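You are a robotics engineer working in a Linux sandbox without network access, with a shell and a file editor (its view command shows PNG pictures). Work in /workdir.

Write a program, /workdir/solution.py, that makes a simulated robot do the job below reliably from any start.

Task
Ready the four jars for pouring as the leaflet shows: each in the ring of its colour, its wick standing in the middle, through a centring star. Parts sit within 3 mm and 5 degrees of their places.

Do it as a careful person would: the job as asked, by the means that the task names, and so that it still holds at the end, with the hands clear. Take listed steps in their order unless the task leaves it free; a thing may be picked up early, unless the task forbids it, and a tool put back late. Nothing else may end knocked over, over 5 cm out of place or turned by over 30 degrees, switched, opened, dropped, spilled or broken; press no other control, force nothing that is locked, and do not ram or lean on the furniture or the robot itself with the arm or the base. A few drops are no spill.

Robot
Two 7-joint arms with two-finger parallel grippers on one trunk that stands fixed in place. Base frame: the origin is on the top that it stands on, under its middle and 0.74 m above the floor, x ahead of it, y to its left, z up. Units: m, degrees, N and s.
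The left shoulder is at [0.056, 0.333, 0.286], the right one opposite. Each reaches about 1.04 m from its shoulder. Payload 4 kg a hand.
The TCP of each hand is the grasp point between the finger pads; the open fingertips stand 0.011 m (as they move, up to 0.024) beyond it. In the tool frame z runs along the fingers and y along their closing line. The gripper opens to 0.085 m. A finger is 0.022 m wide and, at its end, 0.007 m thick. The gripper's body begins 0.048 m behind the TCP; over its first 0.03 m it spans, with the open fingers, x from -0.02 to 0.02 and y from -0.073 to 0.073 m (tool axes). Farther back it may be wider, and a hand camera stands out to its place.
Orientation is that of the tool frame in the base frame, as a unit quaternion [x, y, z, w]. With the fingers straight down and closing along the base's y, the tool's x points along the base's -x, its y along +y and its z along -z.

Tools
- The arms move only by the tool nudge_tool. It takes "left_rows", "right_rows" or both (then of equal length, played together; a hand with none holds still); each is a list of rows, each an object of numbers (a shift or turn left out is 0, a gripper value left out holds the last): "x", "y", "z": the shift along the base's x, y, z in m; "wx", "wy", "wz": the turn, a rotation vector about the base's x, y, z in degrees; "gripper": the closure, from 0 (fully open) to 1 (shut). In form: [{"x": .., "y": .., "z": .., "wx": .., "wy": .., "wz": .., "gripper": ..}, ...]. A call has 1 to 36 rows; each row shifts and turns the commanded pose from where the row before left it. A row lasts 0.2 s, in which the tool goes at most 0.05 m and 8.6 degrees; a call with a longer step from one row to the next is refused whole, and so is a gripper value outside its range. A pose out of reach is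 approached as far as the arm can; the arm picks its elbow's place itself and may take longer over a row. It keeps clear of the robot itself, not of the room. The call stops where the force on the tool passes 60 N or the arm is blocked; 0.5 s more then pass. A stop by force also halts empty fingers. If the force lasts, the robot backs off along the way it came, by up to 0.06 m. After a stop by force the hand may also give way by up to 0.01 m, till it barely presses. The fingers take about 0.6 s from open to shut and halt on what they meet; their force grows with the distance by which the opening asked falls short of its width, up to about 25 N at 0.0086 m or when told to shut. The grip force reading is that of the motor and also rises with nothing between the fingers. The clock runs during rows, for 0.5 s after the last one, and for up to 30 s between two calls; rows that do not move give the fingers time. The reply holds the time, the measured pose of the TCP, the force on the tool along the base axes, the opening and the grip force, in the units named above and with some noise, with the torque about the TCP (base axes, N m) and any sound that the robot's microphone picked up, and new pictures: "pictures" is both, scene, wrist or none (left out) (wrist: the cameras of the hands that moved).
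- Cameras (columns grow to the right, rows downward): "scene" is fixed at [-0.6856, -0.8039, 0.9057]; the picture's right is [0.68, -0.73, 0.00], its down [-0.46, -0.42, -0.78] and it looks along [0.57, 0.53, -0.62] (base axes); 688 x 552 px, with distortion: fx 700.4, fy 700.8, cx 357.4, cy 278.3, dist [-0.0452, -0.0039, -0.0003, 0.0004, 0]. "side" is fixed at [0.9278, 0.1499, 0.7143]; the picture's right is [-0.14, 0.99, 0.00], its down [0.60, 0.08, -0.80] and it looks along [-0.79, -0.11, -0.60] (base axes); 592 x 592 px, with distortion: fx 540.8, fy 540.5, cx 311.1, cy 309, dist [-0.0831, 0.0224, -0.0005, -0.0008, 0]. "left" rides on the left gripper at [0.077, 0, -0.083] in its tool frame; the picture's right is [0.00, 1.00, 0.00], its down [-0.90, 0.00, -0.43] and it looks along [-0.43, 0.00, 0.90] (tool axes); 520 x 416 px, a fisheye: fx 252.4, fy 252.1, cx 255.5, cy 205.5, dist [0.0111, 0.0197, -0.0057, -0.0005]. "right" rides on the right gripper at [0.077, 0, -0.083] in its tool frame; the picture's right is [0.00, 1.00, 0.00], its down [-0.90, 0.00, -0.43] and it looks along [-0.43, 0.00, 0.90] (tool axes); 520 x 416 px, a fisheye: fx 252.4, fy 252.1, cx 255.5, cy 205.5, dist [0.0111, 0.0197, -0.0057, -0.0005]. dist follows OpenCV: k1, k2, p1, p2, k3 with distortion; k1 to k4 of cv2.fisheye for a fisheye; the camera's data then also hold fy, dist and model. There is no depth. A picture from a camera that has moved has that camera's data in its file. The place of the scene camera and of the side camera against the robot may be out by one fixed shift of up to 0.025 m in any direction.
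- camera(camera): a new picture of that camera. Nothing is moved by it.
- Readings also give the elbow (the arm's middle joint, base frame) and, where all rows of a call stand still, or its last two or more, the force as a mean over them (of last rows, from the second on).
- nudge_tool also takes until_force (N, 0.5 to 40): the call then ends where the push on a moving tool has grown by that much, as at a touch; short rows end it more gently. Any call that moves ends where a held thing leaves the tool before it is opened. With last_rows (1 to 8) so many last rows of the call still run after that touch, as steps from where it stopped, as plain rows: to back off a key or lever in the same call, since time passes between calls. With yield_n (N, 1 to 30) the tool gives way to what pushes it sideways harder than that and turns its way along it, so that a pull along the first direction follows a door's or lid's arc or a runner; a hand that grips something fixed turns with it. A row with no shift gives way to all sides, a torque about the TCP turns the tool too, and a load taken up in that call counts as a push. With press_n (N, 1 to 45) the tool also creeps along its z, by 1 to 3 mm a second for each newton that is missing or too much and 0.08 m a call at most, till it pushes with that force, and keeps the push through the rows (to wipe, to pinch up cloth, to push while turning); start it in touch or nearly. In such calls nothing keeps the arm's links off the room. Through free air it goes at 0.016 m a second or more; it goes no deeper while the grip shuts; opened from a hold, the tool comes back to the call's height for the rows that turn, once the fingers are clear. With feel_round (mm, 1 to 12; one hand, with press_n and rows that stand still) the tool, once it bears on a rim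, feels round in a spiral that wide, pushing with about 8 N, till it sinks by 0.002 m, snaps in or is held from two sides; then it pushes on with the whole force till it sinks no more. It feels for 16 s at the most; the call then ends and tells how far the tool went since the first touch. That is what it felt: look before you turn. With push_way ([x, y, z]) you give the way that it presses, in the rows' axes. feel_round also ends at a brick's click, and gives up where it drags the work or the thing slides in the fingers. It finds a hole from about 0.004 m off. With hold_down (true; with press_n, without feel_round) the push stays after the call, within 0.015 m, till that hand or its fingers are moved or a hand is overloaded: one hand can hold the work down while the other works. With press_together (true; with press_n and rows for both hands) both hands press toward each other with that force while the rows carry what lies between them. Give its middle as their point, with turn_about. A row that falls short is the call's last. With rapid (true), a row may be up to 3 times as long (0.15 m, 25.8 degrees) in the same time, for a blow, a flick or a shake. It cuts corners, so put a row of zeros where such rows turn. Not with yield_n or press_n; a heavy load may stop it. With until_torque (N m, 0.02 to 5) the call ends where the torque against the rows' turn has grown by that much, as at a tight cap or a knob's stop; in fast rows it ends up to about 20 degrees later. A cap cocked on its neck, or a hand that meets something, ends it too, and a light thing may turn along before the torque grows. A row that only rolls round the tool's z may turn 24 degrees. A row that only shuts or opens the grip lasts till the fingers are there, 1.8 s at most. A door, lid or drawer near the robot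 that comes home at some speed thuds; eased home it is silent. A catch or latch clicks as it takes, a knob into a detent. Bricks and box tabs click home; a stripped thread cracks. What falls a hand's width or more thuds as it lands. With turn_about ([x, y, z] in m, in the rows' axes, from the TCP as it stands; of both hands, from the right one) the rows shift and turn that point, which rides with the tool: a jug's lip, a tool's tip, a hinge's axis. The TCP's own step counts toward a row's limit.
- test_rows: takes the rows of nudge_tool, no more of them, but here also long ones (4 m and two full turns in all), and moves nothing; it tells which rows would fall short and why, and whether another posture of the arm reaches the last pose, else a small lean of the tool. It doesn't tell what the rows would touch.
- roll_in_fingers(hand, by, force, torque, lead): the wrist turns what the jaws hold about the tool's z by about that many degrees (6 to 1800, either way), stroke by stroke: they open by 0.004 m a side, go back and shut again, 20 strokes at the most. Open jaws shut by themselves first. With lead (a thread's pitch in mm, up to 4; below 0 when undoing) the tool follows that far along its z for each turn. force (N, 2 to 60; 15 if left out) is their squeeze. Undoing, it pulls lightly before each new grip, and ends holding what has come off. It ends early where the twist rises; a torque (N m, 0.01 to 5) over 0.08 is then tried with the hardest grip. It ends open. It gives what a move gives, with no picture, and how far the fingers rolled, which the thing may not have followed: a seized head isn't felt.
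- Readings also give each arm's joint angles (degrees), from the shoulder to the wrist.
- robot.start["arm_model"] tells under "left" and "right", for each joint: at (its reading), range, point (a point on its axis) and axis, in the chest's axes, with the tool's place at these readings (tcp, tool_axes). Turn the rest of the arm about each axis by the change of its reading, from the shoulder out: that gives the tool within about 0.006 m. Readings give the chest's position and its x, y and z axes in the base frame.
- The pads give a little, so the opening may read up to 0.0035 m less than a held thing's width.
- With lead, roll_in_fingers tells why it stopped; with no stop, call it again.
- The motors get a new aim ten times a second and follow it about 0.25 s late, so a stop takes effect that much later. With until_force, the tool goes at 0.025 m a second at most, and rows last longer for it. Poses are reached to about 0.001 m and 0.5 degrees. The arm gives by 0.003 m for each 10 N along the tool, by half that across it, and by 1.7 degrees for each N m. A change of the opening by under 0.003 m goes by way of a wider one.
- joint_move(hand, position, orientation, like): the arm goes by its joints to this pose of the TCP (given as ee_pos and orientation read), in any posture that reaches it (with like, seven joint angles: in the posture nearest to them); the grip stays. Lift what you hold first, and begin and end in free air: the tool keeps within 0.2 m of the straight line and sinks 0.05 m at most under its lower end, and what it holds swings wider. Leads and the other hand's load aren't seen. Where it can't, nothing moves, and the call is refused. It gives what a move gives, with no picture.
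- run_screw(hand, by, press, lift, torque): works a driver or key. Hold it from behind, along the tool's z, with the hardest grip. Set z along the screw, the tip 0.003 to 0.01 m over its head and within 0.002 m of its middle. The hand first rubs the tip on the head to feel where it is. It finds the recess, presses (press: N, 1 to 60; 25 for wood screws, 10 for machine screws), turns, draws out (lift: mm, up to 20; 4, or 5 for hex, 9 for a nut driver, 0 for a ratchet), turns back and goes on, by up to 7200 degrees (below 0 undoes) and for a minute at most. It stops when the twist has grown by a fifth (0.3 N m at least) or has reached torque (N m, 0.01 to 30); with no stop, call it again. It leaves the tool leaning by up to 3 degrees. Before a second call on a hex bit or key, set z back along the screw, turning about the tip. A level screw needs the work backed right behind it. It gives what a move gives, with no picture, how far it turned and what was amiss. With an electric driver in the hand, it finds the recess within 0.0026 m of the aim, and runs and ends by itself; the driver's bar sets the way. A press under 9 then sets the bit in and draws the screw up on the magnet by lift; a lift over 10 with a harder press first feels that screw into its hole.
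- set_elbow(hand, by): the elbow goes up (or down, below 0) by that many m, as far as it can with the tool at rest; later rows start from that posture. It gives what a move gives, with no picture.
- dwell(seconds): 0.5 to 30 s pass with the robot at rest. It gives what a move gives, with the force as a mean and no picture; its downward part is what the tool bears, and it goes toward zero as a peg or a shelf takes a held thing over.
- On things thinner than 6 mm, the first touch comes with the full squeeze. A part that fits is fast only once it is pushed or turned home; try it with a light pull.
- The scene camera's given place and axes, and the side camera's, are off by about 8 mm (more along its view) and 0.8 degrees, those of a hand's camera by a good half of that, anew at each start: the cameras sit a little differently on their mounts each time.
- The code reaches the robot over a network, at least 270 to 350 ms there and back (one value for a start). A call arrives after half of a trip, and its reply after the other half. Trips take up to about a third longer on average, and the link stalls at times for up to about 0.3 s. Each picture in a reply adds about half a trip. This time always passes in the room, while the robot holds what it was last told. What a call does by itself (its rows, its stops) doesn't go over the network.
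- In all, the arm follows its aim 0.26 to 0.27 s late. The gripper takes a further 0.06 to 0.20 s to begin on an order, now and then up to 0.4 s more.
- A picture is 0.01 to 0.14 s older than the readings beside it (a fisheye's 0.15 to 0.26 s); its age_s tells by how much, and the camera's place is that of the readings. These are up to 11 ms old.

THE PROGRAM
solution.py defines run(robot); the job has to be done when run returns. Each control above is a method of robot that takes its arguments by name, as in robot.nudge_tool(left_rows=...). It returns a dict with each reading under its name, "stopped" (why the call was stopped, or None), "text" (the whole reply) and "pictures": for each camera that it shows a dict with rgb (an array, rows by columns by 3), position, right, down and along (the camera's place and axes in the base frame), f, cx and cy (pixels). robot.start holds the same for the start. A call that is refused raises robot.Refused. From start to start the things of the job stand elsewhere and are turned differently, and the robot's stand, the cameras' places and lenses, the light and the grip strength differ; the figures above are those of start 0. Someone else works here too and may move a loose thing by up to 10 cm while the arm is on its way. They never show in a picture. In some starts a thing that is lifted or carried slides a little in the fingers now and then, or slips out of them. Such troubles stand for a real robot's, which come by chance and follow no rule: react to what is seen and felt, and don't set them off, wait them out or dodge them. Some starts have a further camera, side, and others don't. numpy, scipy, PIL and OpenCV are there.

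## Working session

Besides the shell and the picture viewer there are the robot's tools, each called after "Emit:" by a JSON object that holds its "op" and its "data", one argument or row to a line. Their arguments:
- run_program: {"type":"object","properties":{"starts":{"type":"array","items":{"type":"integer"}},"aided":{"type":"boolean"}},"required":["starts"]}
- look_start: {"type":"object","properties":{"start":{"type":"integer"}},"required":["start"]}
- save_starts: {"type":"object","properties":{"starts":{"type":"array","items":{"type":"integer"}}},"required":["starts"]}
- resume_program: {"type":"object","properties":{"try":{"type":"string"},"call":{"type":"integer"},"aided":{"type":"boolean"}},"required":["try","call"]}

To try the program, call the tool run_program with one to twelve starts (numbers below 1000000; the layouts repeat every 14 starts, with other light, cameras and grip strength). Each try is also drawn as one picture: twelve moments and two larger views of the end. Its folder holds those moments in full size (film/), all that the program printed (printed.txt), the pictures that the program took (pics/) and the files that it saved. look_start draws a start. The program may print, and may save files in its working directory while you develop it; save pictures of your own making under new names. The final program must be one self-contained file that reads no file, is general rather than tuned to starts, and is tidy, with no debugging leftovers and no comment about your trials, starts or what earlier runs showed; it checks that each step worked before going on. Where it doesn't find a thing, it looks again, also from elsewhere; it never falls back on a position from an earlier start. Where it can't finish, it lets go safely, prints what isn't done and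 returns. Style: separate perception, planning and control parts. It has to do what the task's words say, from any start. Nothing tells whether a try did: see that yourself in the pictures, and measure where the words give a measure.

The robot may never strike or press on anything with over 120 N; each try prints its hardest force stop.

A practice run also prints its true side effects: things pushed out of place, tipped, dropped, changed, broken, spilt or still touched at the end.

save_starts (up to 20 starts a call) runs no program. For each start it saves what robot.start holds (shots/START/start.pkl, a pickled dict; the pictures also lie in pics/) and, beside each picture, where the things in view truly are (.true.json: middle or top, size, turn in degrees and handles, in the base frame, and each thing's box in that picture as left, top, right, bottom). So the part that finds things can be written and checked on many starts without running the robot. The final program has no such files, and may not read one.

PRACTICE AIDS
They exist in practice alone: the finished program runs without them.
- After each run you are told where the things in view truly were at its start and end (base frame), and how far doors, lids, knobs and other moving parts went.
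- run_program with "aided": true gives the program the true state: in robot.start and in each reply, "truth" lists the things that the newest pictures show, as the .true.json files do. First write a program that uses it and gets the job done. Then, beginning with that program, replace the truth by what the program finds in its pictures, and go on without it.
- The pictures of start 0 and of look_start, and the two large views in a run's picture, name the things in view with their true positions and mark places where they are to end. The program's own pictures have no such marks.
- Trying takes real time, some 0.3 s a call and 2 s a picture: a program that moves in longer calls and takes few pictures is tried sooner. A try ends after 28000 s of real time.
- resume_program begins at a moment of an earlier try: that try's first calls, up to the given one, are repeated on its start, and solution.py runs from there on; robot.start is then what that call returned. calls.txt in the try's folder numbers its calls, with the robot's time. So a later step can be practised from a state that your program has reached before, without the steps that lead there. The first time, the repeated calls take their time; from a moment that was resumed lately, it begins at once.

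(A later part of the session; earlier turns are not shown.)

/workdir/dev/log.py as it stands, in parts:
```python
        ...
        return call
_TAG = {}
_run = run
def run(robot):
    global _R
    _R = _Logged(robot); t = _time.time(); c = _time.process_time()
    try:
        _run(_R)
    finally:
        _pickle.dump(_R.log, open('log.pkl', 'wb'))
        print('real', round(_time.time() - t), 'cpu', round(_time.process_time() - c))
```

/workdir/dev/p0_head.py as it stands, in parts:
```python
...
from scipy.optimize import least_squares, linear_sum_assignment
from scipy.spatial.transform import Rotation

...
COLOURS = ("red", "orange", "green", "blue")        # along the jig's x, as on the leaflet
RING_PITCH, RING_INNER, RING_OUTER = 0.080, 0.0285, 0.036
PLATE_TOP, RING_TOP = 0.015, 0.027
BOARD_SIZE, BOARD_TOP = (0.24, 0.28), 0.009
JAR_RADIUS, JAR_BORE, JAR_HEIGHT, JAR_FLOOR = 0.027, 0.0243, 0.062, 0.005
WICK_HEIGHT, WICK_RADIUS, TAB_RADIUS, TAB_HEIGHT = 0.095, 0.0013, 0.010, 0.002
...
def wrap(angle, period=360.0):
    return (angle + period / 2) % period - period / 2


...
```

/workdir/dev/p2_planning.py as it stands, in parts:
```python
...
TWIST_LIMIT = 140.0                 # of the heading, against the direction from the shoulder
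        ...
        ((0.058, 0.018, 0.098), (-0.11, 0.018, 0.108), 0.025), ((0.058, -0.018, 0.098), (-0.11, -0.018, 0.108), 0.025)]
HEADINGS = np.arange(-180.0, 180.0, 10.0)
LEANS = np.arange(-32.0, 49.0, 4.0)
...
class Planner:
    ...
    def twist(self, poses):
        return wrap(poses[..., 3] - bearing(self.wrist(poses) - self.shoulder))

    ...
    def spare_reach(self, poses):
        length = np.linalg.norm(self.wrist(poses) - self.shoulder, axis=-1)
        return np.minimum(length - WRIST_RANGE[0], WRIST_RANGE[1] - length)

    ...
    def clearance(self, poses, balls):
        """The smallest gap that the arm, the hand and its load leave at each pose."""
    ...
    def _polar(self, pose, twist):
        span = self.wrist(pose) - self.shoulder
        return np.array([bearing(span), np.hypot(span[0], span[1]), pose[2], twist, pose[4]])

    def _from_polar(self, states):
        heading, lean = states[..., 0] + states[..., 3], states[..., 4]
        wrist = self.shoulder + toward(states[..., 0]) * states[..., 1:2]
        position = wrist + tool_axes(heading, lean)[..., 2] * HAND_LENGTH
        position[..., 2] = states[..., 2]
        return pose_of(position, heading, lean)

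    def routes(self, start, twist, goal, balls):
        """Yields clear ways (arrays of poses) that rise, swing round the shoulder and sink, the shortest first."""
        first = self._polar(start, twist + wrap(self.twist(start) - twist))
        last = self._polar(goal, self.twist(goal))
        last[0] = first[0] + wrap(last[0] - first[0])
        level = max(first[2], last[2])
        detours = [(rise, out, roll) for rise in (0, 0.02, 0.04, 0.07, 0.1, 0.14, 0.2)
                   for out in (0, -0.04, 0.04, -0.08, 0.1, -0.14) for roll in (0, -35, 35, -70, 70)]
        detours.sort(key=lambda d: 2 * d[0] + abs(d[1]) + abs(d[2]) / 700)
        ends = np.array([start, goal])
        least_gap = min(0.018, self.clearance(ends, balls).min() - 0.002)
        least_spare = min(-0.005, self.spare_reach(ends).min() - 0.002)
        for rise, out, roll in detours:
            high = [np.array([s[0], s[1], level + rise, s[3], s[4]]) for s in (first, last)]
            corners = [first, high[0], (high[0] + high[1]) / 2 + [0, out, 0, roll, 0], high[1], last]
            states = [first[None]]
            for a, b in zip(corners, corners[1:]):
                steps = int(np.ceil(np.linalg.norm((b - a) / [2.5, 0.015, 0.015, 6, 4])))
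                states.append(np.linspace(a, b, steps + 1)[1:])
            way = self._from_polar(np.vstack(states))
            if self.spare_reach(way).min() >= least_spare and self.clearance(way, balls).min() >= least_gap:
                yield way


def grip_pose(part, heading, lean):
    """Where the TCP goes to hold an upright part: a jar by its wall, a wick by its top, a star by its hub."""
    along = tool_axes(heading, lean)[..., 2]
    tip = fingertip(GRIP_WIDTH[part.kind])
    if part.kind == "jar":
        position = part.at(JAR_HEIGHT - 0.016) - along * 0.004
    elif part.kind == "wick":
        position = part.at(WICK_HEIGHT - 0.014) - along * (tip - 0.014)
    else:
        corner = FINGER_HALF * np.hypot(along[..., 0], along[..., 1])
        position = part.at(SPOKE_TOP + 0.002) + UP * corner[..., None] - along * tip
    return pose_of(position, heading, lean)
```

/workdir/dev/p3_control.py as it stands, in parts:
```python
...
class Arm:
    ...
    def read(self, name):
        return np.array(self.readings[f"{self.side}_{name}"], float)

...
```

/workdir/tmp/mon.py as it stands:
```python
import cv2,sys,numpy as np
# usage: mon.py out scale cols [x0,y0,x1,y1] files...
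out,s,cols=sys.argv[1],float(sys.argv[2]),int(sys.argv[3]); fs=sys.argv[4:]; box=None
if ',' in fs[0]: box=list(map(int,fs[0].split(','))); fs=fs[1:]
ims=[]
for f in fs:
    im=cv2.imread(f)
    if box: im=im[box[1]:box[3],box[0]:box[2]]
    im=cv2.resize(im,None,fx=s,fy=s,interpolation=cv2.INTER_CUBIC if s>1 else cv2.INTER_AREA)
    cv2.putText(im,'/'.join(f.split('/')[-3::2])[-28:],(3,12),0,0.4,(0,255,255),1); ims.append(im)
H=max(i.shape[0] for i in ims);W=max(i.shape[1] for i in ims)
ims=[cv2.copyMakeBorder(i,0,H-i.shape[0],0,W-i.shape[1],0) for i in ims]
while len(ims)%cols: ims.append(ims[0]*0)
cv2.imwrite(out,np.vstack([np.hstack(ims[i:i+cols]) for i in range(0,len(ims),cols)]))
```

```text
[{'name': 'centring star', 'centre': [np.float64(-0.0775610194400623), np.float64(-0.29122792419589355), np.float64(0.076)], 'size': [0.062, 0.054, 0.026], 'yaw': np.float64(165.0), 'tilt': 0, 'foot_t
star orange 232.6 [ 2.07e-01  9.80e-02  5.00e-02  5.80e+01 -2.40e+01] [-2.60e-02 -2.21e-01  1.10e-01  1.30e+02 -2.40e+01]
    SETBACK 232.6 Setback('no route') [-0.1034995  -0.30663975  0.21313159]
[{'name': 'centring star', 'centre': [np.float64(-0.0775610194400623), np.float64(-0.29122792419589355), np.float64(0.076)], 'size': [0.062, 0.054, 0.026], 'yaw': np.float64(165.0), 'tilt': 0, 'foot_t
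star green 238.4 [  0.207   0.093   0.049  38.    -16.   ] [ 3.50e-02 -1.65e-01  1.09e-01  1.10e+02 -1.60e+01]
    SETBACK 238.4 Setback('no route') [-0.10863998 -0.33579287  0.21323219]
[{'name': 'centring star', 'centre': [np.float64(-0.0775610194400623), np.float64(-0.29122792419589355), np.float64(0.076)], 'size': [0.062, 0.054, 0.026], 'yaw': np.float64(165.0), 'tilt': 0, 'foot_t
star green 249.4 [  0.207   0.093   0.049  38.    -16.   ] [ 3.50e-02 -1.65e-01  1.09e-01  1.10e+02 -1.60e+01]
    SETBACK 249.4 Setback('no route') [-0.10863998 -0.30619002  0.21323219]
[{'name': 'centring star', 'centre': [np.float64(-0.0775610194400623), np.float64(-0.29122792419589355), np.float64(0.076)], 'size': [0.062, 0.054, 0.026], 'yaw': np.float64(165.0), 'tilt': 0, 'foot_t
star blue 256.2 [ 2.01e-01  9.30e-02  4.90e-02  1.08e+02 -8.00e+00] [ 0.096 -0.112  0.109 60.    -8.   ]
    SETBACK 256.2 Setback('no route') [-0.1034995  -0.2770369   0.21323219]
[{'name': 'centring star', 'centre': [np.float64(-0.0775610194400623), np.float64(-0.29122792419589355), np.float64(0.076)], 'size': [0.062, 0.054, 0.026], 'yaw': np.float64(165.0), 'tilt': 0, 'foot_t
star blue 263.0 [ 2.01e-01  9.30e-02  4.90e-02  1.08e+02 -8.00e+00] [ 0.096 -0.112  0.109 60.    -8.   ]
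    SETBACK 263.0 Setback('no route') [-0.09337472 -0.24921932  0.21323219]
[{'name': 'centring star', 'centre': [np.float64(-0.0775610194400623), np.float64(-0.29122792419589355), np.float64(0.076)], 'size': [0.062, 0.054, 0.026], 'yaw': np.float64(165.0), 'tilt': 0, 'foot_t
real 18 cpu 18
===== 5
jar blue 36.7 [ 0.787 -0.187  0.059 10.    16.   ] [ 0.418  0.087  0.065 50.    16.   ]
jar green 59.5 [ 0.752 -0.346  0.059  0.     8.   ] [4.7e-01 2.6e-02 6.5e-02 9.0e+01 8.0e+00]
jar orange 79.7 [ 0.849 -0.277  0.059  0.    24.   ] [  0.52   -0.034   0.065 -20.     24.   ]
jar red 98.7 [  0.69   -0.256   0.059 -20.      0.   ] [  0.573  -0.096   0.065 -10.      0.   ]
wick red 127.1 [ 0.235  0.09   0.1   70.     0.   ] [ 0.573 -0.096  0.111 30.     0.   ]
wick orange 145.1 [ 0.279  0.14   0.1   60.     0.   ] [ 0.522 -0.035  0.111 30.     0.   ]
wick green 163.1 [ 0.322  0.19   0.1   60.     0.   ] [4.70e-01 2.70e-02 1.11e-01 4.00e+01 0.00e+00]
wick blue 180.3 [ 0.366  0.239  0.1   60.     0.   ] [ 0.419  0.088  0.111 50.     0.   ]
star red 199.0 [ 1.30e-01  1.82e-01  4.70e-02 -3.16e+02  0.00e+00] [  0.573  -0.096   0.107 -40.      0.   ]
star orange 220.6 [ 2.26e-01  1.87e-01  4.70e-02 -2.81e+02  0.00e+00] [ 0.522 -0.035  0.107 20.     0.   ]
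star green 245.6 [2.16e-01 2.79e-01 4.90e-02 8.40e+01 8.00e+00] [4.68e-01 2.40e-02 1.09e-01 5.00e+01 8.00e+00]
star blue 266.6 [3.13e-01 2.86e-01 4.70e-02 5.90e+01 0.00e+00] [ 0.419  0.088  0.107 50.     0.   ]
real 4 cpu 4
===== 6
jar blue 32.8 [-9.2e-02 -4.1e-01  5.9e-02 -1.7e+02 -2.0e+01] [  0.126  -0.033   0.065  10.    -20.   ]
    SETBACK 48.0 Setback('no route') [-0.0923473  -0.41023756  0.08375877]
[{'name': 'class jar', 'centre': [-0.175, -0.324, 0.04], 'size': [0.054, 0.054, 0.062], 'yaw': 44.0, 'tilt': 0, 'foot_top_z': [0.009, 0.071], 'box': [371, 456, 407, 500]}, {'name': 'class jar', 'centr
jar blue 53.4 [-1.70e-01 -4.87e-01  5.90e-02 -1.80e+02  0.00e+00] [ 0.125 -0.034  0.065  0.     0.   ]
    SETBACK 69.0 Setback('no route') [-0.17  -0.487  0.084]
[{'name': 'class jar', 'centre': [-0.175, -0.324, 0.04], 'size': [0.054, 0.054, 0.062], 'yaw': 44.0, 'tilt': 0, 'foot_top_z': [0.009, 0.071], 'box': [371, 456, 407, 500]}, {'name': 'class jar', 'centr
jar green 74.6 [-2.55e-01 -4.01e-01  5.90e-02 -1.70e+02 -8.00e+00] [ 8.0e-02 -9.9e-02  6.5e-02  8.0e+01 -8.0e+00]
jar orange 97.6 [-1.76e-01 -3.23e-01  5.90e-02  1.40e+02 -2.40e+01] [ 3.70e-02 -1.65e-01  6.50e-02  5.00e+01 -2.40e+01]
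wick red 122.5 [  0.314  -0.034   0.099  20.    -28.   ] [-1.20e-02 -2.29e-01  1.10e-01  1.30e+02 -2.80e+01]
wick orange 144.3 [ 2.71e-01  2.00e-02  1.00e-01  9.00e+01 -1.60e+01] [ 3.50e-02 -1.63e-01  1.11e-01  1.00e+02 -1.60e+01]
wick green 162.5 [ 2.31e-01  7.10e-02  1.00e-01  8.00e+01 -4.00e+00] [ 8.00e-02 -9.90e-02  1.11e-01  1.00e+02 -4.00e+00]
wick blue 179.7 [1.92e-01 1.22e-01 1.00e-01 1.10e+02 4.00e+00] [ 1.26e-01 -3.40e-02  1.11e-01  1.40e+02  4.00e+00]
star red 198.4 [ 3.64e-01  1.70e-02  5.00e-02  1.01e+02 -2.80e+01] [-1.50e-02 -2.23e-01  1.10e-01  1.20e+02 -2.80e+01]
    SETBACK 206.9 Setback('no route') [0.36380228 0.01689116 0.07455006]
[{'name': 'centring star', 'centre': [np.float64(0.362), np.float64(0.011), np.float64(0.04700000000000001)], 'size': [0.062, 0.054, 0.026], 'yaw': np.float64(37.0), 'tilt': 0, 'foot_top_z': [np.float
star red 213.3 [  0.296   0.119   0.05   41.    -28.   ] [-1.60e-02 -2.24e-01  1.10e-01  1.30e+02 -2.80e+01]
    SETBACK 228.3 Setback('no route') [0.29617281 0.11911468 0.07455006]
[{'name': 'centring star', 'centre': [np.float64(0.362), np.float64(0.010999999999999979), np.float64(0.09012184719163355)], 'size': [0.062, 0.054, 0.026], 'yaw': np.float64(37.0), 'tilt': 0, 'foot_to
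star orange 234.1 [  0.39    0.104   0.05   26.    -20.   ] [ 2.90e-02 -1.61e-01  1.10e-01  1.40e+02 -2.00e+01]
star green 258.5 [ 0.305  0.208  0.048 46.    -4.   ] [ 8.00e-02 -9.80e-02  1.08e-01  1.10e+02 -4.00e+00]
    SETBACK 258.5 Setback('no route') [ 0.02928632 -0.16083661  0.14352251]
[{'name': 'centring star', 'centre': [np.float64(0.362), np.float64(0.010999999999999979), np.float64(0.09012184719163355)], 'size': [0.062, 0.054, 0.026], 'yaw': np.float64(37.0), 'tilt': 0, 'foot_to
star green 264.1 [ 0.305  0.208  0.048 46.    -4.   ] [ 8.00e-02 -9.80e-02  1.08e-01  1.10e+02 -4.00e+00]
real 12 cpu 12
===== 10
jar blue 36.3 [ 0.727 -0.254  0.059 10.     4.   ] [ 0.422  0.091  0.065 50.     4.   ]
jar green 59.7 [  0.716  -0.417   0.059 -30.      0.   ] [ 0.492  0.052  0.065 10.     0.   ]
jar orange 79.5 [  0.802  -0.334   0.059 -10.     16.   ] [5.61e-01 1.40e-02 6.50e-02 0.00e+00 1.60e+01]
jar red 98.3 [  0.64   -0.337   0.059 -20.      0.   ] [ 0.632 -0.025  0.065 10.     0.   ]
wick red 118.2 [ 0.231  0.112  0.1   70.     0.   ] [ 6.32e-01 -2.50e-02  1.11e-01  3.00e+01  0.00e+00]
wick orange 136.4 [ 0.278  0.158  0.1   70.     0.   ] [5.62e-01 1.40e-02 1.11e-01 4.00e+01 0.00e+00]
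wick green 154.6 [ 0.326  0.204  0.1   60.     0.   ] [ 0.492  0.052  0.111 40.     0.   ]
wick blue 171.8 [ 0.373  0.249  0.1   60.     4.   ] [ 0.422  0.091  0.111 50.     4.   ]
star red 190.3 [ 1.31e-01  2.06e-01  5.00e-02 -2.92e+02  2.00e+01] [ 0.624 -0.027  0.11  10.    20.   ]
star orange 212.1 [ 2.30e-01  2.09e-01  4.70e-02 -2.87e+02  0.00e+00] [5.62e-01 1.40e-02 1.07e-01 4.00e+01 0.00e+00]
star green 233.1 [2.29e-01 3.02e-01 4.90e-02 9.80e+01 8.00e+00] [4.92e-01 4.90e-02 1.09e-01 9.00e+01 8.00e+00]
star blue 253.9 [3.24e-01 2.99e-01 4.80e-02 5.30e+01 4.00e+00] [ 0.421  0.09   0.108 70.     4.   ]
real 4 cpu 4
```

```bash
cd /workdir; python3 - <<'E'
s=open('dev/p2_planning.py').read()
a=s.index('    def routes('); b=s.index('def grip_pose')
s=s[:a]+'''    def routes(self, start, twist, goal, balls):
        """Yields clear ways (arrays of poses) round the shoulder, the shortest first, from a lazily checked roadmap."""
        first = self._polar(start, twist + wrap(self.twist(start) - twist))
        last = self._polar(goal, self.twist(goal))
        last[0] = first[0] + wrap(last[0] - first[0])
        ends = np.array([start, goal])
        end_gaps = self.clearance(ends, balls) - 0.003
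        least_spare = min(-0.005, self.spare_reach(ends).min() - 0.002)

        def clear(poses):
            away = np.linalg.norm(poses[:, None, :3] - ends[:, :3], axis=-1)
            needed = np.minimum(ROUTE_GAP, (end_gaps + 0.2 * np.maximum(away - 0.05, 0)).min(1))
            return (self.spare_reach(poses) >= least_spare) & (self.clearance(poses, balls) >= needed)

        low, high = np.minimum(first, last), np.maximum(first, last)
        stops = [end + [0, 0, rise, 0, 0] for end in (first, last) for rise in np.arange(0.02, 0.25, 0.02)]
        stops = np.vstack([stops, np.random.default_rng(0).uniform(low - [5, 0.1, 0, 70, 8],
                                                                   high + [5, 0.08, 0.16, 70, 8], (700, 5))])
        stops = stops[clear(self._from_polar(stops)) & (np.abs(stops[:, 3]) <= max(TWIST_LIMIT, abs(first[3])))]
        stops = np.vstack([first, last, stops[:250]])
        step = np.array([np.degrees(0.015 / high[1]), 0.015, 0.012, 8, 3])
        lengths = np.linalg.norm((stops[:, None] - stops) / step, axis=-1) + 0.5
        legs = {}
        for _ in range(1500):
            total, before = dijkstra(lengths, indices=0, return_predecessors=True)
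            if not np.isfinite(total[1]):
                return
            hops = [(before[1], 1)]
            while hops[0][0]:
                hops.insert(0, (before[hops[0][0]], hops[0][0]))
            for a, b in set(hops) - set(legs):
                legs[a, b] = self._from_polar(np.linspace(stops[a], stops[b], int(lengths[a, b]) + 2)[1:])
                if not clear(legs[a, b]).all():
                    lengths[a, b] = lengths[b, a] = np.inf
            if all(np.isfinite(lengths[hop]) for hop in hops):
                yield np.vstack([legs[hop] for hop in hops])
                lengths[max(hops, key=lambda hop: lengths[hop])] = np.inf


'''+s[b:]
s=s.replace("HEADINGS = np","ROUTE_GAP = 0.018\nHEADINGS = np")
open('dev/p2_planning.py','w').write(s)
s=open('dev/p0_head.py').read()
s=s.replace("from scipy.spatial.transform","from scipy.sparse.csgraph import dijkstra\nfrom scipy.spatial.transform")
open('dev/p0_head.py','w').write(s)
s=open('dev/log.py').read()
s=s.replace("_TAG = {}","_TAG = {}\nnp.set_printoptions(suppress=True, linewidth=200)")
open('dev/log.py','w').write(s)
E
cd dev; cat p0_head.py p2_planning.py p3_control.py aided_job.py log.py > ../solution.py; cd ..
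python3 dev/fake.py 0 1 2 3 4 5 6 7 8 9 10 11 12 13 2>&1 | grep -e === -e SETB -e real -e Error| cut -c1-100 | tr '\n' ' '
```

```text
===== 0     SETBACK 57.6 Setback('no route') [ 0.13594724 -0.04947616  0.11875877] real 23 cpu 23 ===== 1 real 19 cpu 19 ===== 2     SETBACK 58.4 Setback('no route') [ 0.13134664 -0.05198848  0.11891259] real 31 cpu 31 ===== 3     SETBACK 212.2 Setback('no route') [-0.08401103 -0.2834143   0.14352251] real 35 cpu 35 ===== 4     SETBACK 220.6 Setback('no route') [-0.09299802 -0.27132393  0.14352251] real 32 cpu 32 ===== 5 real 6 cpu 6 ===== 6     SETBACK 58.4 Setback('no route') [ 0.12645044 -0.03327793  0.11875877] real 27 cpu 27 ===== 7 real 7 cpu 7 ===== 8 real 7 cpu 7 ===== 9 real 7 cpu 7 ===== 10 real 7 cpu 7 ===== 11     SETBACK 52.8 Setback('no route') [ 0.14710212 -0.04977285  0.11884505] real 27 cpu 27 ===== 12 real 7 cpu 7 ===== 13     SETBACK 52.6 Setback('no route') [ 0.14360705 -0.05345149  0.11884505] real 24 cpu 24 
```

```bash
cd /workdir; python3 - <<'E'
s=open('dev/p2_planning.py').read()
a=s.index('        stops = np.vstack([stops, np.random'); b=s.index('        stops = stops[clear')
s=s[:a]+'''        box = low - [5, low[1] / 2, 0, 70, 10], high + [5, 0.06, 0.16, 70, 15]
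        stops = np.vstack([stops, np.random.default_rng(0).uniform(*box, (1200, 5))])
'''+s[b:]
open('dev/p2_planning.py','w').write(s)
E
cd dev; cat p0_head.py p2_planning.py p3_control.py aided_job.py log.py > ../solution.py; cd ..
python3 dev/fake.py 0 2 3 4 6 11 13 2>&1 | grep -e === -e SETB -e real -e Error| cut -c1-100 | tr '\n' ' '
```

```text
===== 0 real 23 cpu 22 ===== 2 real 31 cpu 30 ===== 3 real 27 cpu 26 ===== 4 real 28 cpu 28 ===== 6 real 21 cpu 21 ===== 11 real 22 cpu 22 ===== 13 real 21 cpu 21 
```

Emit:
{"op": "run_program", "data": {
  "starts": [0,7],
  "aided": true
}}

```text
start 0: the program ran to its end; ended at 435 s after 308 calls; force stops 0; side effects: none; picture: runs/006_start0/film.png
truly, at the start (base frame, m): pouring jig middle [0.047, -0.132, 0.014], turned 43.0 degrees; class jar middle [-0.179, -0.319, 0.04], turned 47.0 degrees; tabbed wick middle [0.361, 0.014, 0.057], turned 54.0 degrees; centring star middle [0.397, 0.074, 0.022], turned 54.0 degrees; class jar middle [-0.165, -0.481, 0.04], turned 47.0 degrees; tabbed wick middle [0.308, 0.053, 0.057], turned 54.0 degrees; centring star middle [0.384, 0.167, 0.022], turned 79.0 degrees; class jar middle [-0.254, -0.4, 0.04], turned 47.0 degrees; tabbed wick middle [0.255, 0.093, 0.057], turned 54.0 degrees; centring star middle [0.29, 0.147, 0.022], turned 104.0 degrees; class jar middle [-0.091, -0.4, 0.04], turned 47.0 degrees; tabbed wick middle [0.202, 0.132, 0.057], turned 54.0 degrees; centring star middle [0.28, 0.24, 0.022], turned 129.0 degrees; wick board middle [0.32, 0.125, 0.005], turned 54.0 degrees
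truly, at the end (base frame, m): pouring jig middle [0.047, -0.132, 0.014], turned 43.0 degrees; class jar middle [0.017, -0.159, 0.045], turned -42.0 degrees; tabbed wick middle [0.017, -0.159, 0.069], turned 102.0 degrees; centring star middle [-0.043, -0.219, 0.04], turned 162.0 degrees; class jar middle [0.136, -0.049, 0.045], turned -86.0 degrees; tabbed wick middle [-0.04, -0.212, 0.062], turned 84.0 degrees; centring star middle [0.074, -0.11, 0.081], turned 164.0 degrees; class jar middle [0.076, -0.104, 0.045], turned -62.0 degrees; tabbed wick middle [0.077, -0.105, 0.069], turned 62.0 degrees; centring star middle [0.016, -0.165, 0.081], turned 162.0 degrees; class jar middle [-0.091, -0.297, 0.038], turned 22.0 degrees; tabbed wick middle [0.135, -0.051, 0.069], turned 53.0 degrees; centring star middle [0.134, -0.057, 0.081], turned 162.0 degrees; wicking leaflet middle [-0.258, 0.026, 0.133], turned 38.0 degrees; jar board middle [-0.172, -0.4, 0.005], turned 47.0 degrees
uch True [ 0.2 -0.6  1. ] [-0.2 -0.2  1.1]
    result [-0.3 -1.3  1. ] 0 19
wick blue 252.9 [ 0.202  0.132  0.1   70.     0.   ] [ 0.135 -0.05   0.111 70.     0.   ]
    lifted 264.1 true-expected [-0.4 -0.   0.3] tilt 0 w 0.003
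    over 267.5 true-expected [ 0.5 -0.2  0.3] tilt 0 w 0.003
    touch True [-0.1 -0.2  0.9] [0.  0.7 1. ]
    result [ 0.2 -0.8  1. ] 0 11
star red 280.9 [  0.41    0.072   0.05   11.    -20.   ] [ -0.045  -0.207   0.11  120.    -20.   ]
    lifted 292.6 true-expected [ 0.3 -0.5 -0.9] tilt 1 w 0.0178
    over 300.6 true-expected [ 0.1  0.7 -0.5] tilt 1 w 0.0178
    touch False [-1.1 -0.2 -6.7] [-0.2 -0.2  0. ]
    result [ -0.2   1.1 -42. ] 0 -1
star orange 315.7 [  0.303   0.151   0.049  21.    -16.   ] [  0.019  -0.153   0.109  80.    -16.   ]
    lifted 333.4 true-expected [-0.2 -0.1  0.1] tilt 0 w 0.0177
    over 337.8 true-expected [ 0.4  0.9 -0.6] tilt 0 w 0.0177
    touch True [ 0.5  0.6 -0.9] [-0.1 -0.3  0.3]
    result [ 0.3  0.6 -1. ] 0 -1
star green 349.6 [ 0.394  0.167  0.049 16.    -8.   ] [  0.076  -0.101   0.109 100.     -8.   ]
    lifted 361.9 true-expected [ 0.8 -0.4  0.2] tilt 0 w 0.0172
    over 366.3 true-expected [-0.5  0.9  0.3] tilt 0 w 0.0172
    touch True [-0.2  0.8 -1.2] [ 0.1 -0.2  0.5]
    result [-0.4  1.1 -1. ] 0 1
star blue 381.0 [ 0.285  0.244  0.047 56.     0.   ] [ 0.135 -0.05   0.107 90.     0.   ]
    lifted 392.0 true-expected [-0.3 -0.4 -0.6] tilt 0 w 0.017
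    SETBACK 395.3 Setback('stopped in row 8 (right hand): the held thing left the tool; the commanded pose is now the measured one') [0.1745 0.0486 0.1509]
[{'name': 'centring star', 'centre': [-0.043, -0.219, 0.04], 'size': [0.062, 0.054, 0.026], 'yaw': 162.0, 'tilt': 0, 'foot_top_z': [0.027, 0.053]}, {'name': 'centring star', 'centre': [0.074, -0.11, 0.081], 'size': [0.062, 0.054, 0.026], 'yaw': 164.0, 'tilt': 0, 'foot_top_z': [0.068, 0.094]}, {'name': 'centring star', 'centre': [0.016, -0.165, 0.081], 'size': [0.062, 0.054, 0.026], 'yaw': 162.0, 'tilt': 0, 'foot_top_z': [0.068, 0.094]}, {'name': 'centring star', 'centre': [0.244, 0.187, 0.022], 'size': [0.062, 0.054, 0.026], 'yaw': 129.0, 'tilt': 0, 'foot_top_z': [0.009, 0.035]}]
star blue 404.4 [ 0.249  0.191  0.047 56.     0.   ] [ 0.135 -0.05   0.107 90.     0.   ]
    lifted 415.8 true-expected [-0.7  0.1 -0.7] tilt 0 w 0.0172
    over 419.1 true-expected [-0.5  0.2 -0.5] tilt 0 w 0.0172
    touch True [ 0.1 -1.  -0.7] [1.5 0.2 0.9]
    result [ 1.3 -0.6 -1. ] 0 -1
real 596 cpu 25

start 7: the program ran to its end; ended at 372 s after 283 calls; force stops 0; side effects: none; picture: runs/006_start7/film.png
truly, at the start (base frame, m): pouring jig middle [0.5, 0.015, 0.014], turned 133.0 degrees; class jar middle [0.646, -0.247, 0.04], turned 137.0 degrees; tabbed wick middle [0.352, 0.229, 0.057], turned 132.0 degrees; centring star middle [0.301, 0.277, 0.022], turned 132.0 degrees; class jar middle [0.808, -0.234, 0.04], turned 137.0 degrees; tabbed wick middle [0.303, 0.185, 0.057], turned 132.0 degrees; centring star middle [0.207, 0.283, 0.022], turned 157.0 degrees; class jar middle [0.726, -0.322, 0.04], turned 137.0 degrees; tabbed wick middle [0.254, 0.141, 0.057], turned 132.0 degrees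; centring star middle [0.207, 0.186, 0.022], turned -178.0 degrees; class jar middle [0.728, -0.159, 0.04], turned 137.0 degrees; tabbed wick middle [0.205, 0.097, 0.057], turned 132.0 degrees; centring star middle [0.114, 0.195, 0.022], turned -153.0 degrees; wicking leaflet middle [0.273, -0.226, 0.133], turned 140.0 degrees; wick board middle [0.235, 0.211, 0.005], turned 132.0 degrees
truly, at the end (base frame, m): pouring jig middle [0.5, 0.015, 0.014], turned 133.0 degrees; class jar middle [0.584, -0.074, 0.045], turned 147.0 degrees; tabbed wick middle [0.417, 0.102, 0.069], turned 122.0 degrees; centring star middle [0.413, 0.099, 0.081], turned 128.0 degrees; class jar middle [0.528, -0.014, 0.045], turned 117.0 degrees; tabbed wick middle [0.473, 0.043, 0.069], turned 113.0 degrees; centring star middle [0.469, 0.039, 0.081], turned 134.0 degrees; class jar middle [0.473, 0.044, 0.045], turned -142.0 degrees; tabbed wick middle [0.527, -0.014, 0.069], turned 102.0 degrees; centring star middle [0.523, -0.017, 0.081], turned 133.0 degrees; class jar middle [0.416, 0.104, 0.045], turned 175.0 degrees; tabbed wick middle [0.582, -0.073, 0.069], turned 92.0 degrees; centring star middle [0.59, -0.075, 0.081], turned -109.0 degrees; wicking leaflet middle [0.273, -0.226, 0.133], turned 140.0 degrees; wick board middle [0.235, 0.211, 0.005], turned 132.0 degrees; jar board middle [0.727, -0.24, 0.005], turned 137.0 degrees
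ouch True [ 2.5 -1.  -1.1] [ 1.6 -0.2 -0.2]
    result [ 2.2 -1.2 -1. ] 0 14
wick red 146.3 [ 0.205  0.097  0.1   70.     0.   ] [ 0.582 -0.073  0.111 30.     0.   ]
    lifted 157.8 true-expected [-0.1 -0.2 -0.4] tilt 0 w 0.0026
    over 162.5 true-expected [-0.1 -0.2  0.4] tilt 0 w 0.0026
    touch True [0.1 0.1 1. ] [-0.5 -0.4  0.1]
    result [-0.8 -0.2  1. ] 0 -41
wick orange 172.7 [ 0.254  0.141  0.1   70.     0.   ] [ 0.527 -0.014  0.111 40.     0.   ]
    lifted 182.9 true-expected [ 0.2 -0.5  0.3] tilt 0 w 0.0031
    over 186.8 true-expected [-0.4  0.2  0.9] tilt 0 w 0.0031
    touch True [-0.2 -0.1  0.7] [-1.   0.5  0.9]
    result [-0.3 -0.7  1. ] 0 -31
wick green 196.6 [ 0.303  0.185  0.1   60.     0.   ] [ 0.473  0.044  0.111 40.     0.   ]
    lifted 209.3 true-expected [-0.5  0.4 -0.2] tilt 0 w 0.0028
    over 212.8 true-expected [-0.3  0.6  0.1] tilt 0 w 0.0028
    touch True [ 0.3 -0.3  1. ] [ 0.5  0.1 -0.3]
    result [ 0.3 -0.3  1. ] 0 -21
wick blue 223.2 [ 0.352  0.229  0.1   60.     0.   ] [ 0.418  0.103  0.111 50.     0.   ]
    lifted 233.6 true-expected [0.5 0.3 0.4] tilt 0 w 0.0031
    over 236.6 true-expected [ 0.4 -0.1  0.1] tilt 0 w 0.0031
    touch True [-1.   0.   1.1] [ 0.6 -0.1  0.4]
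    result [-1.2  0.2  1. ] 0 -12
star red 252.3 [   0.114    0.2      0.049 -376.      -8.   ] [ 0.585 -0.071  0.109 30.    -8.   ]
    lifted 265.1 true-expected [-0.5 -0.4 -0.3] tilt 0 w 0.0181
    over 269.9 true-expected [-0.5 -0.3  0.2] tilt 0 w 0.0181
    touch True [-0.1  0.2  3.9] [ 0.3 -0.4 -0.3]
    result [ 1.9 -0.1 -1. ] 0 -2
star orange 280.4 [   0.207    0.193    0.047 -281.       0.   ] [ 0.527 -0.014  0.107 30.     0.   ]
    lifted 292.7 true-expected [-0.4  0.4 -0.1] tilt 1 w 0.0178
    over 297.3 true-expected [0.3 1.5 0.1] tilt 0 w 0.0178
    touch True [ 0.4  1.1 -1. ] [-1.1  0.8  0.9]
    result [ 0.5  1.8 -1. ] 0 0
star green 312.2 [  0.215   0.289   0.049   4.    -12.   ] [  0.477   0.043   0.109 -20.    -12.   ]
    lifted 323.4 true-expected [ 0.4 -0.2  0.2] tilt 0 w 0.0169
    over 327.9 true-expected [ 0.1 -0.5 -0.2] tilt 0 w 0.0169
    touch True [ 0.1 -0.2 -1.1] [ 0.1 -0.5 -0.1]
    result [ 1.  -0.7 -1. ] 0 1
star blue 343.1 [ 0.306  0.281  0.047 59.     0.   ] [ 0.418  0.103  0.107 60.     0.   ]
    lifted 354.4 true-expected [-0.3 -0.5 -0. ] tilt 0 w 0.0169
    over 357.6 true-expected [ 0.6 -0.4 -0. ] tilt 0 w 0.0169
    touch True [ 0.3  1.  -1. ] [0.5 0.8 1.1]
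    result [ 0.   0.3 -1. ] 0 -5
real 536 cpu 9
```

```bash
cd /workdir; grep -v -e lifted -e "over " runs/006_start0/printed.txt | head -22 | cut -c1-170; echo; grep -v -e lifted runs/006_start7/printed.txt | head -19 | cut -c1-170; grep -h -i -e sound -e thud -e left\ the -e REFUSED -e short runs/006_start*/calls_full.txt | cut -c1-330 | head
```

```text
jar blue 35.5 [  -0.092   -0.4      0.059 -170.     -20.   ] [  0.136  -0.049   0.065  30.    -20.   ]
    SETBACK 55.0 Setback('stopped in row 8 (right hand): the held thing left the tool; the commanded pose is now the measured one') [-0.0028 -0.2025  0.1547]
[{'name': 'class jar', 'centre': [-0.179, -0.319, 0.04], 'size': [0.054, 0.054, 0.062], 'yaw': 47.0, 'tilt': 0, 'foot_top_z': [0.009, 0.071]}, {'name': 'class jar', 'cent
jar blue 64.3 [  -0.165   -0.481    0.059 -110.       0.   ] [  0.135  -0.05    0.065 120.      0.   ]
    touch True [-0.7  0.2 10.5] [ 0.5  0.7 -0.2]
    result [ 2.2  2.2 -1. ] 0 -8
jar green 104.4 [  -0.255   -0.4      0.059 -180.      -8.   ] [ 0.076 -0.104  0.065 70.    -8.   ]
    touch True [ 0.2  0.6 -0.9] [0.3 0.1 0.9]
    result [-0.3 -0.3 -1. ] 0 15
jar orange 138.7 [ -0.18   -0.318   0.059 140.    -24.   ] [  0.019  -0.158   0.065  50.    -24.   ]
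    touch True [-0.8  0.2 -1. ] [-0.7  0.3  0.5]
    result [-0.7  0.3 -1. ] 0 35
wick red 170.6 [  0.307   0.056   0.099 110.    -20.   ] [ -0.043  -0.212   0.11  140.    -20.   ]
    touch False [ 0.3  1.4 -4.5] [ 0.1 -0.7  0.5]
    result [ 0.8  1.8 -6. ] 0 41
wick orange 197.3 [  0.363   0.015   0.1    30.    -16.   ] [  0.018  -0.157   0.111  80.    -16.   ]
    touch True [-0.6  0.6  0.9] [0.9 0.4 0.1]
    result [-0.7  0.3  1. ] 0 59
wick green 226.9 [ 0.255  0.094  0.1   90.    -4.   ] [  0.076  -0.104   0.111 100.     -4.   ]
    touch True [ 0.2 -0.6  1. ] [-0.2 -0.2  1.1]
    result [-0.3 -1.3  1. ] 0 19
wick blue 252.9 [ 0.202  0.132  0.1   70.     0.   ] [ 0.135 -0.05   0.111 70.     0.   ]

jar blue 35.9 [ 0.727 -0.159  0.059 10.     8.   ] [ 0.418  0.102  0.065 50.     8.   ]
    over 51.5 true-expected [ 0.4 -0.9 -0.9] tilt 0 w 0.053
    touch True [-0.4  1.7  4.1] [-2.   0.6  0.8]
    result [-2.2  2.2 -1. ] 0 42
jar green 64.3 [ 0.726 -0.322  0.059 10.     0.   ] [ 0.473  0.044  0.065 90.     0.   ]
    over 81.7 true-expected [ 0.2  0.5 -1.1] tilt 0 w 0.0532
    touch True [ 0.5  0.8 -1.1] [-0.4  0.6  1. ]
    result [ 0.3  0.7 -1. ] 0 -36
jar orange 91.4 [ 0.807 -0.234  0.059  0.    16.   ] [  0.526  -0.014   0.065 -20.     16.   ]
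    over 108.5 true-expected [ 0.8 -0.4 -0.5] tilt 1 w 0.0542
    touch True [ 1.3  0.3 -0.9] [ 0.3  0.  -0.3]
    result [ 1.7  0.3 -1. ] 0 -16
jar red 118.0 [  0.646  -0.247   0.059 -20.      0.   ] [  0.582  -0.073   0.065 -10.      0.   ]
    over 133.3 true-expected [-1.3 -0.1 -0.4] tilt 0 w 0.0539
    touch True [ 2.5 -1.  -1.1] [ 1.6 -0.2 -0.2]
    result [ 2.2 -1.2 -1. ] 0 14
wick red 146.3 [ 0.205  0.097  0.1   70.     0.   ] [ 0.582 -0.073  0.111 30.     0.   ]
    over 162.5 true-expected [-0.1 -0.2  0.4] tilt 0 w 0.0026
    touch True [0.1 0.1 1. ] [-0.5 -0.4  0.1]
34 nudge_tool 55.0 21 {} [-0.0028, -0.2025, 0.1547] 0.0 [-0.4, 0.7, -0.9] [97.6, 9.6, -32.2, 136.1, 10.7, 55.0, 5.5] [0.0563, -0.2622, 0.6992] stopped in row 8 (right hand): the held thing left the tool; the commanded pose is now the measured one  
276 nudge_tool 395.3 9 {} [0.1745, 0.0486, 0.1509] 0.0 [0.4, 0.9, 0.3] [61.7, 23.5, -14.8, 109.9, 7.7, 46.7, -1.4] [0.1479, -0.1873, 0.6712] stopped in row 8 (right hand): the held thing left the tool; the commanded pose is now the measured one  
```

```bash
cd /workdir
cat > dev/data.py <<'E'
import pickle,glob,os,cv2,numpy as np,json
def load(run,cam='right'):
    """list of dicts: picture (with rgb), tag, truth, readings, held, file"""
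    log=pickle.load(open(f'{run}/log.pkl','rb'))
    files=sorted([f for f in glob.glob(f'{run}/pics/*_{cam}.png') if not os.path.basename(f).startswith('000_')],key=lambda f:int(os.path.basename(f).split('_')[0]))
    out=[];rd={}
    for n,(name,kw,r,tag) in enumerate(log):
        rd={**rd,**r}
        if cam in r['pictures']:
            f=files[len(out)]
            out.append(dict(meta=r['pictures'][cam],file=f,tag=tag.get('tag',''),held=tag.get('held'),truth=r.get('truth'),rd=rd,n=n+1,tags=tag))
    return out
def picture(d): return {**d['meta'],'rgb':cv2.imread(d['file'])[:,:,::-1].copy()}
E
sed -n 3p runs/006_start0/printed.txt | cut -c470-; python3 - <<'E'
import sys; sys.path.insert(0,'dev')
from data import *
D=load('runs/006_start0'); print([(i,d['tag']) for i,d in enumerate(D)][7:20])
f=lambda t,k=0:[d['file'] for d in D if d['tag']==t][k]
fs=[D[10]['file'],D[11]['file'],f('held jar',0),f('over jar',2),f('entry jar',1),f('done jar',2),f('hover wick',1),f('held wick',1),f('over wick',1),f('entry wick',1),f('entry wick',3),f('done wick',1),f('hover star',0),f('over star',1),f('entry star',2),f('done star',1)]
os.system('python3 tmp/mon.py tmp/c2.png 1.25 4 105,30,405,330 '+' '.join(fs))
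E
```

```text
[(7, 'hover jar'), (8, 'held jar'), (9, 'lost'), (10, 'survey'), (11, 'survey'), (12, 'hover jar'), (13, 'held jar'), (14, 'over jar'), (15, 'entry jar'), (16, 'seated jar'), (17, 'done jar'), (18, 'hover jar'), (19, 'held jar')]
```

View /workdir/tmp/c2.png

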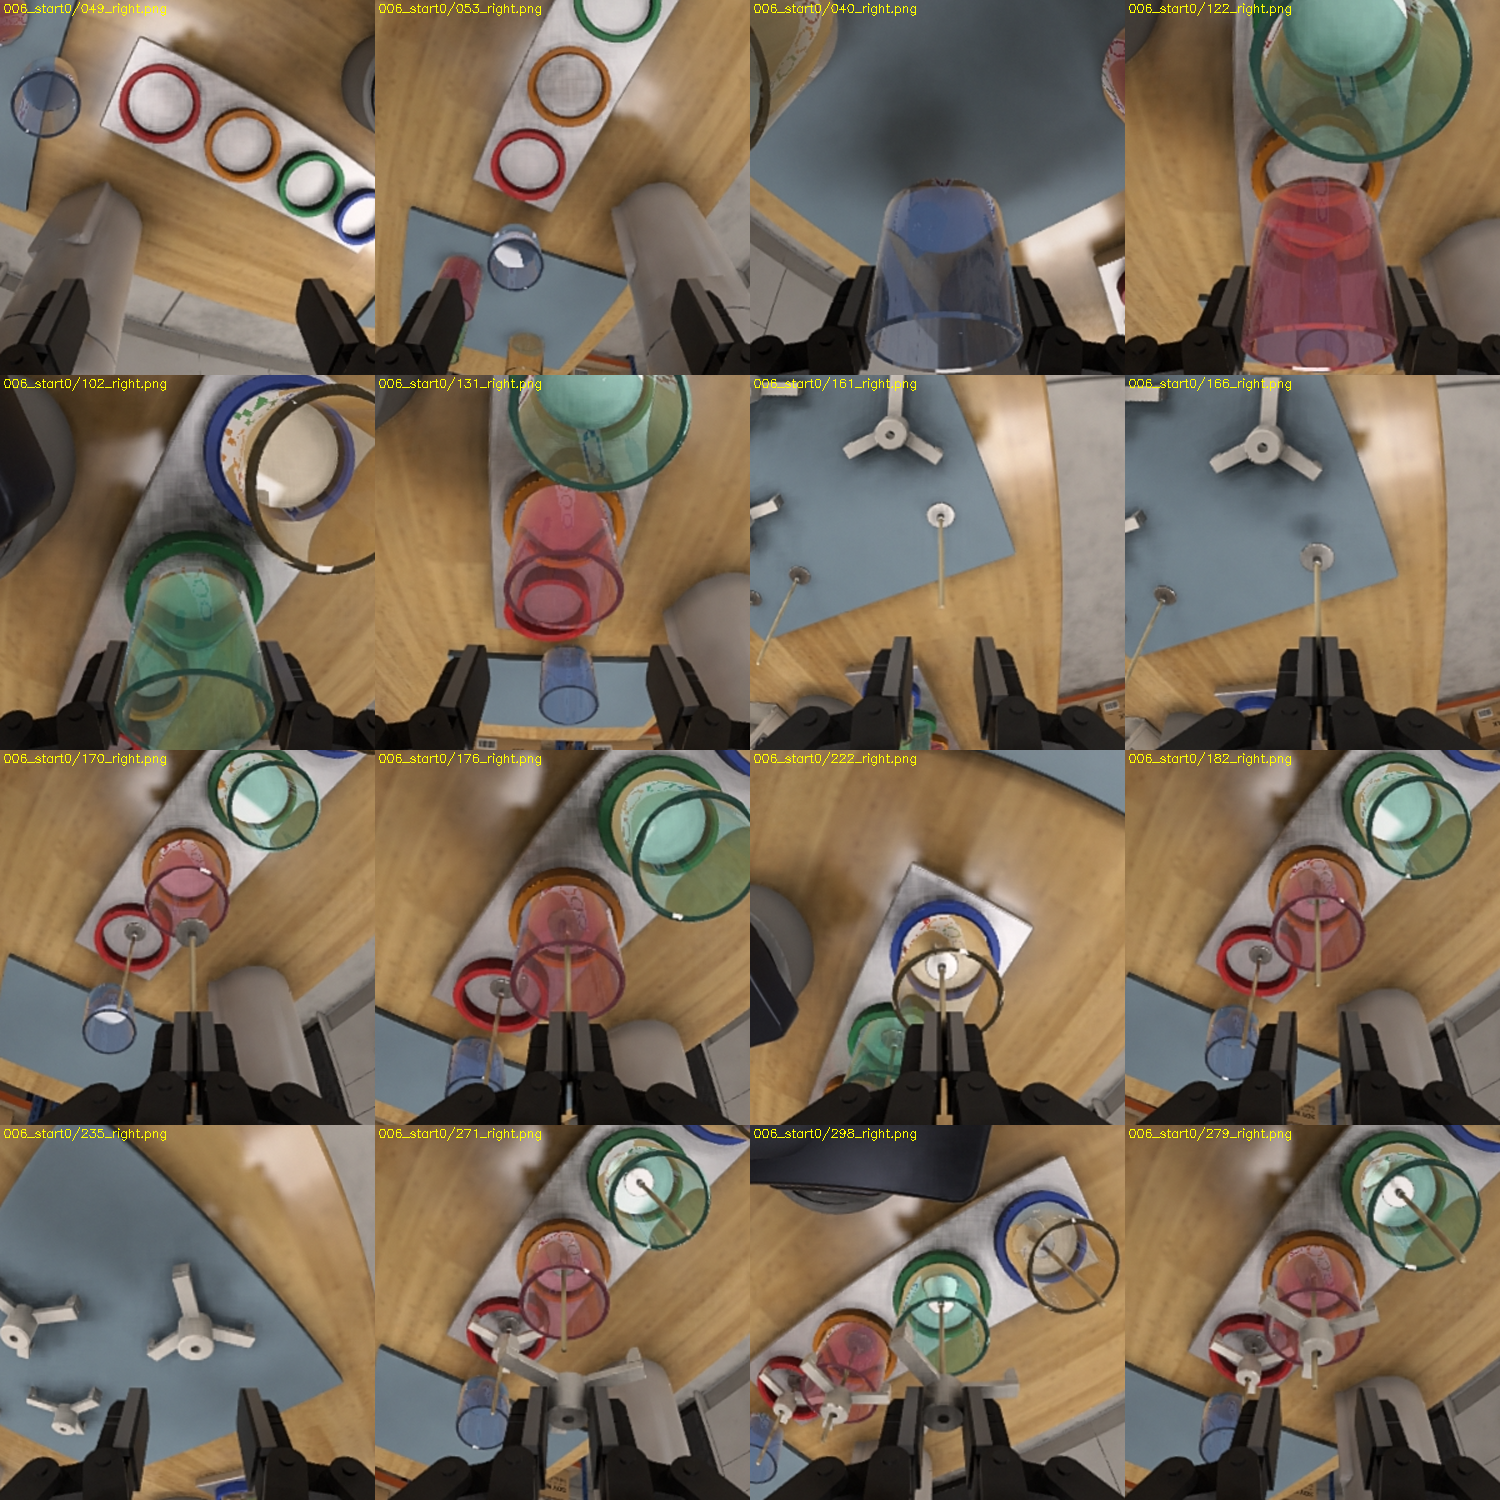

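```bash
cd /workdir; sed -i 's/= 0.080, 0.0285, 0.036/= 0.082, 0.0285, 0.036/; s/PLATE_TOP, RING_TOP = 0.015/PLATE_TOP, RING_TOP = 0.014/; s/0.0243, 0.062, 0.005/0.0243, 0.062, 0.007/' dev/p0_head.py
python3 - <<'E'
s=open('/workdir/dev/log.py').read()
s=s.replace("""    try:
        _run(_R)
    finally:
""","""    import contextlib
    try:
        with open('out.txt', 'w', buffering=1) as f, contextlib.redirect_stdout(f):
            _run(_R)
    finally:
""")
open('/workdir/dev/log.py','w').write(s)
E
cd dev; cat p0_head.py p2_planning.py p3_control.py aided_job.py log.py > ../solution.py
```

```text
(no output)
```

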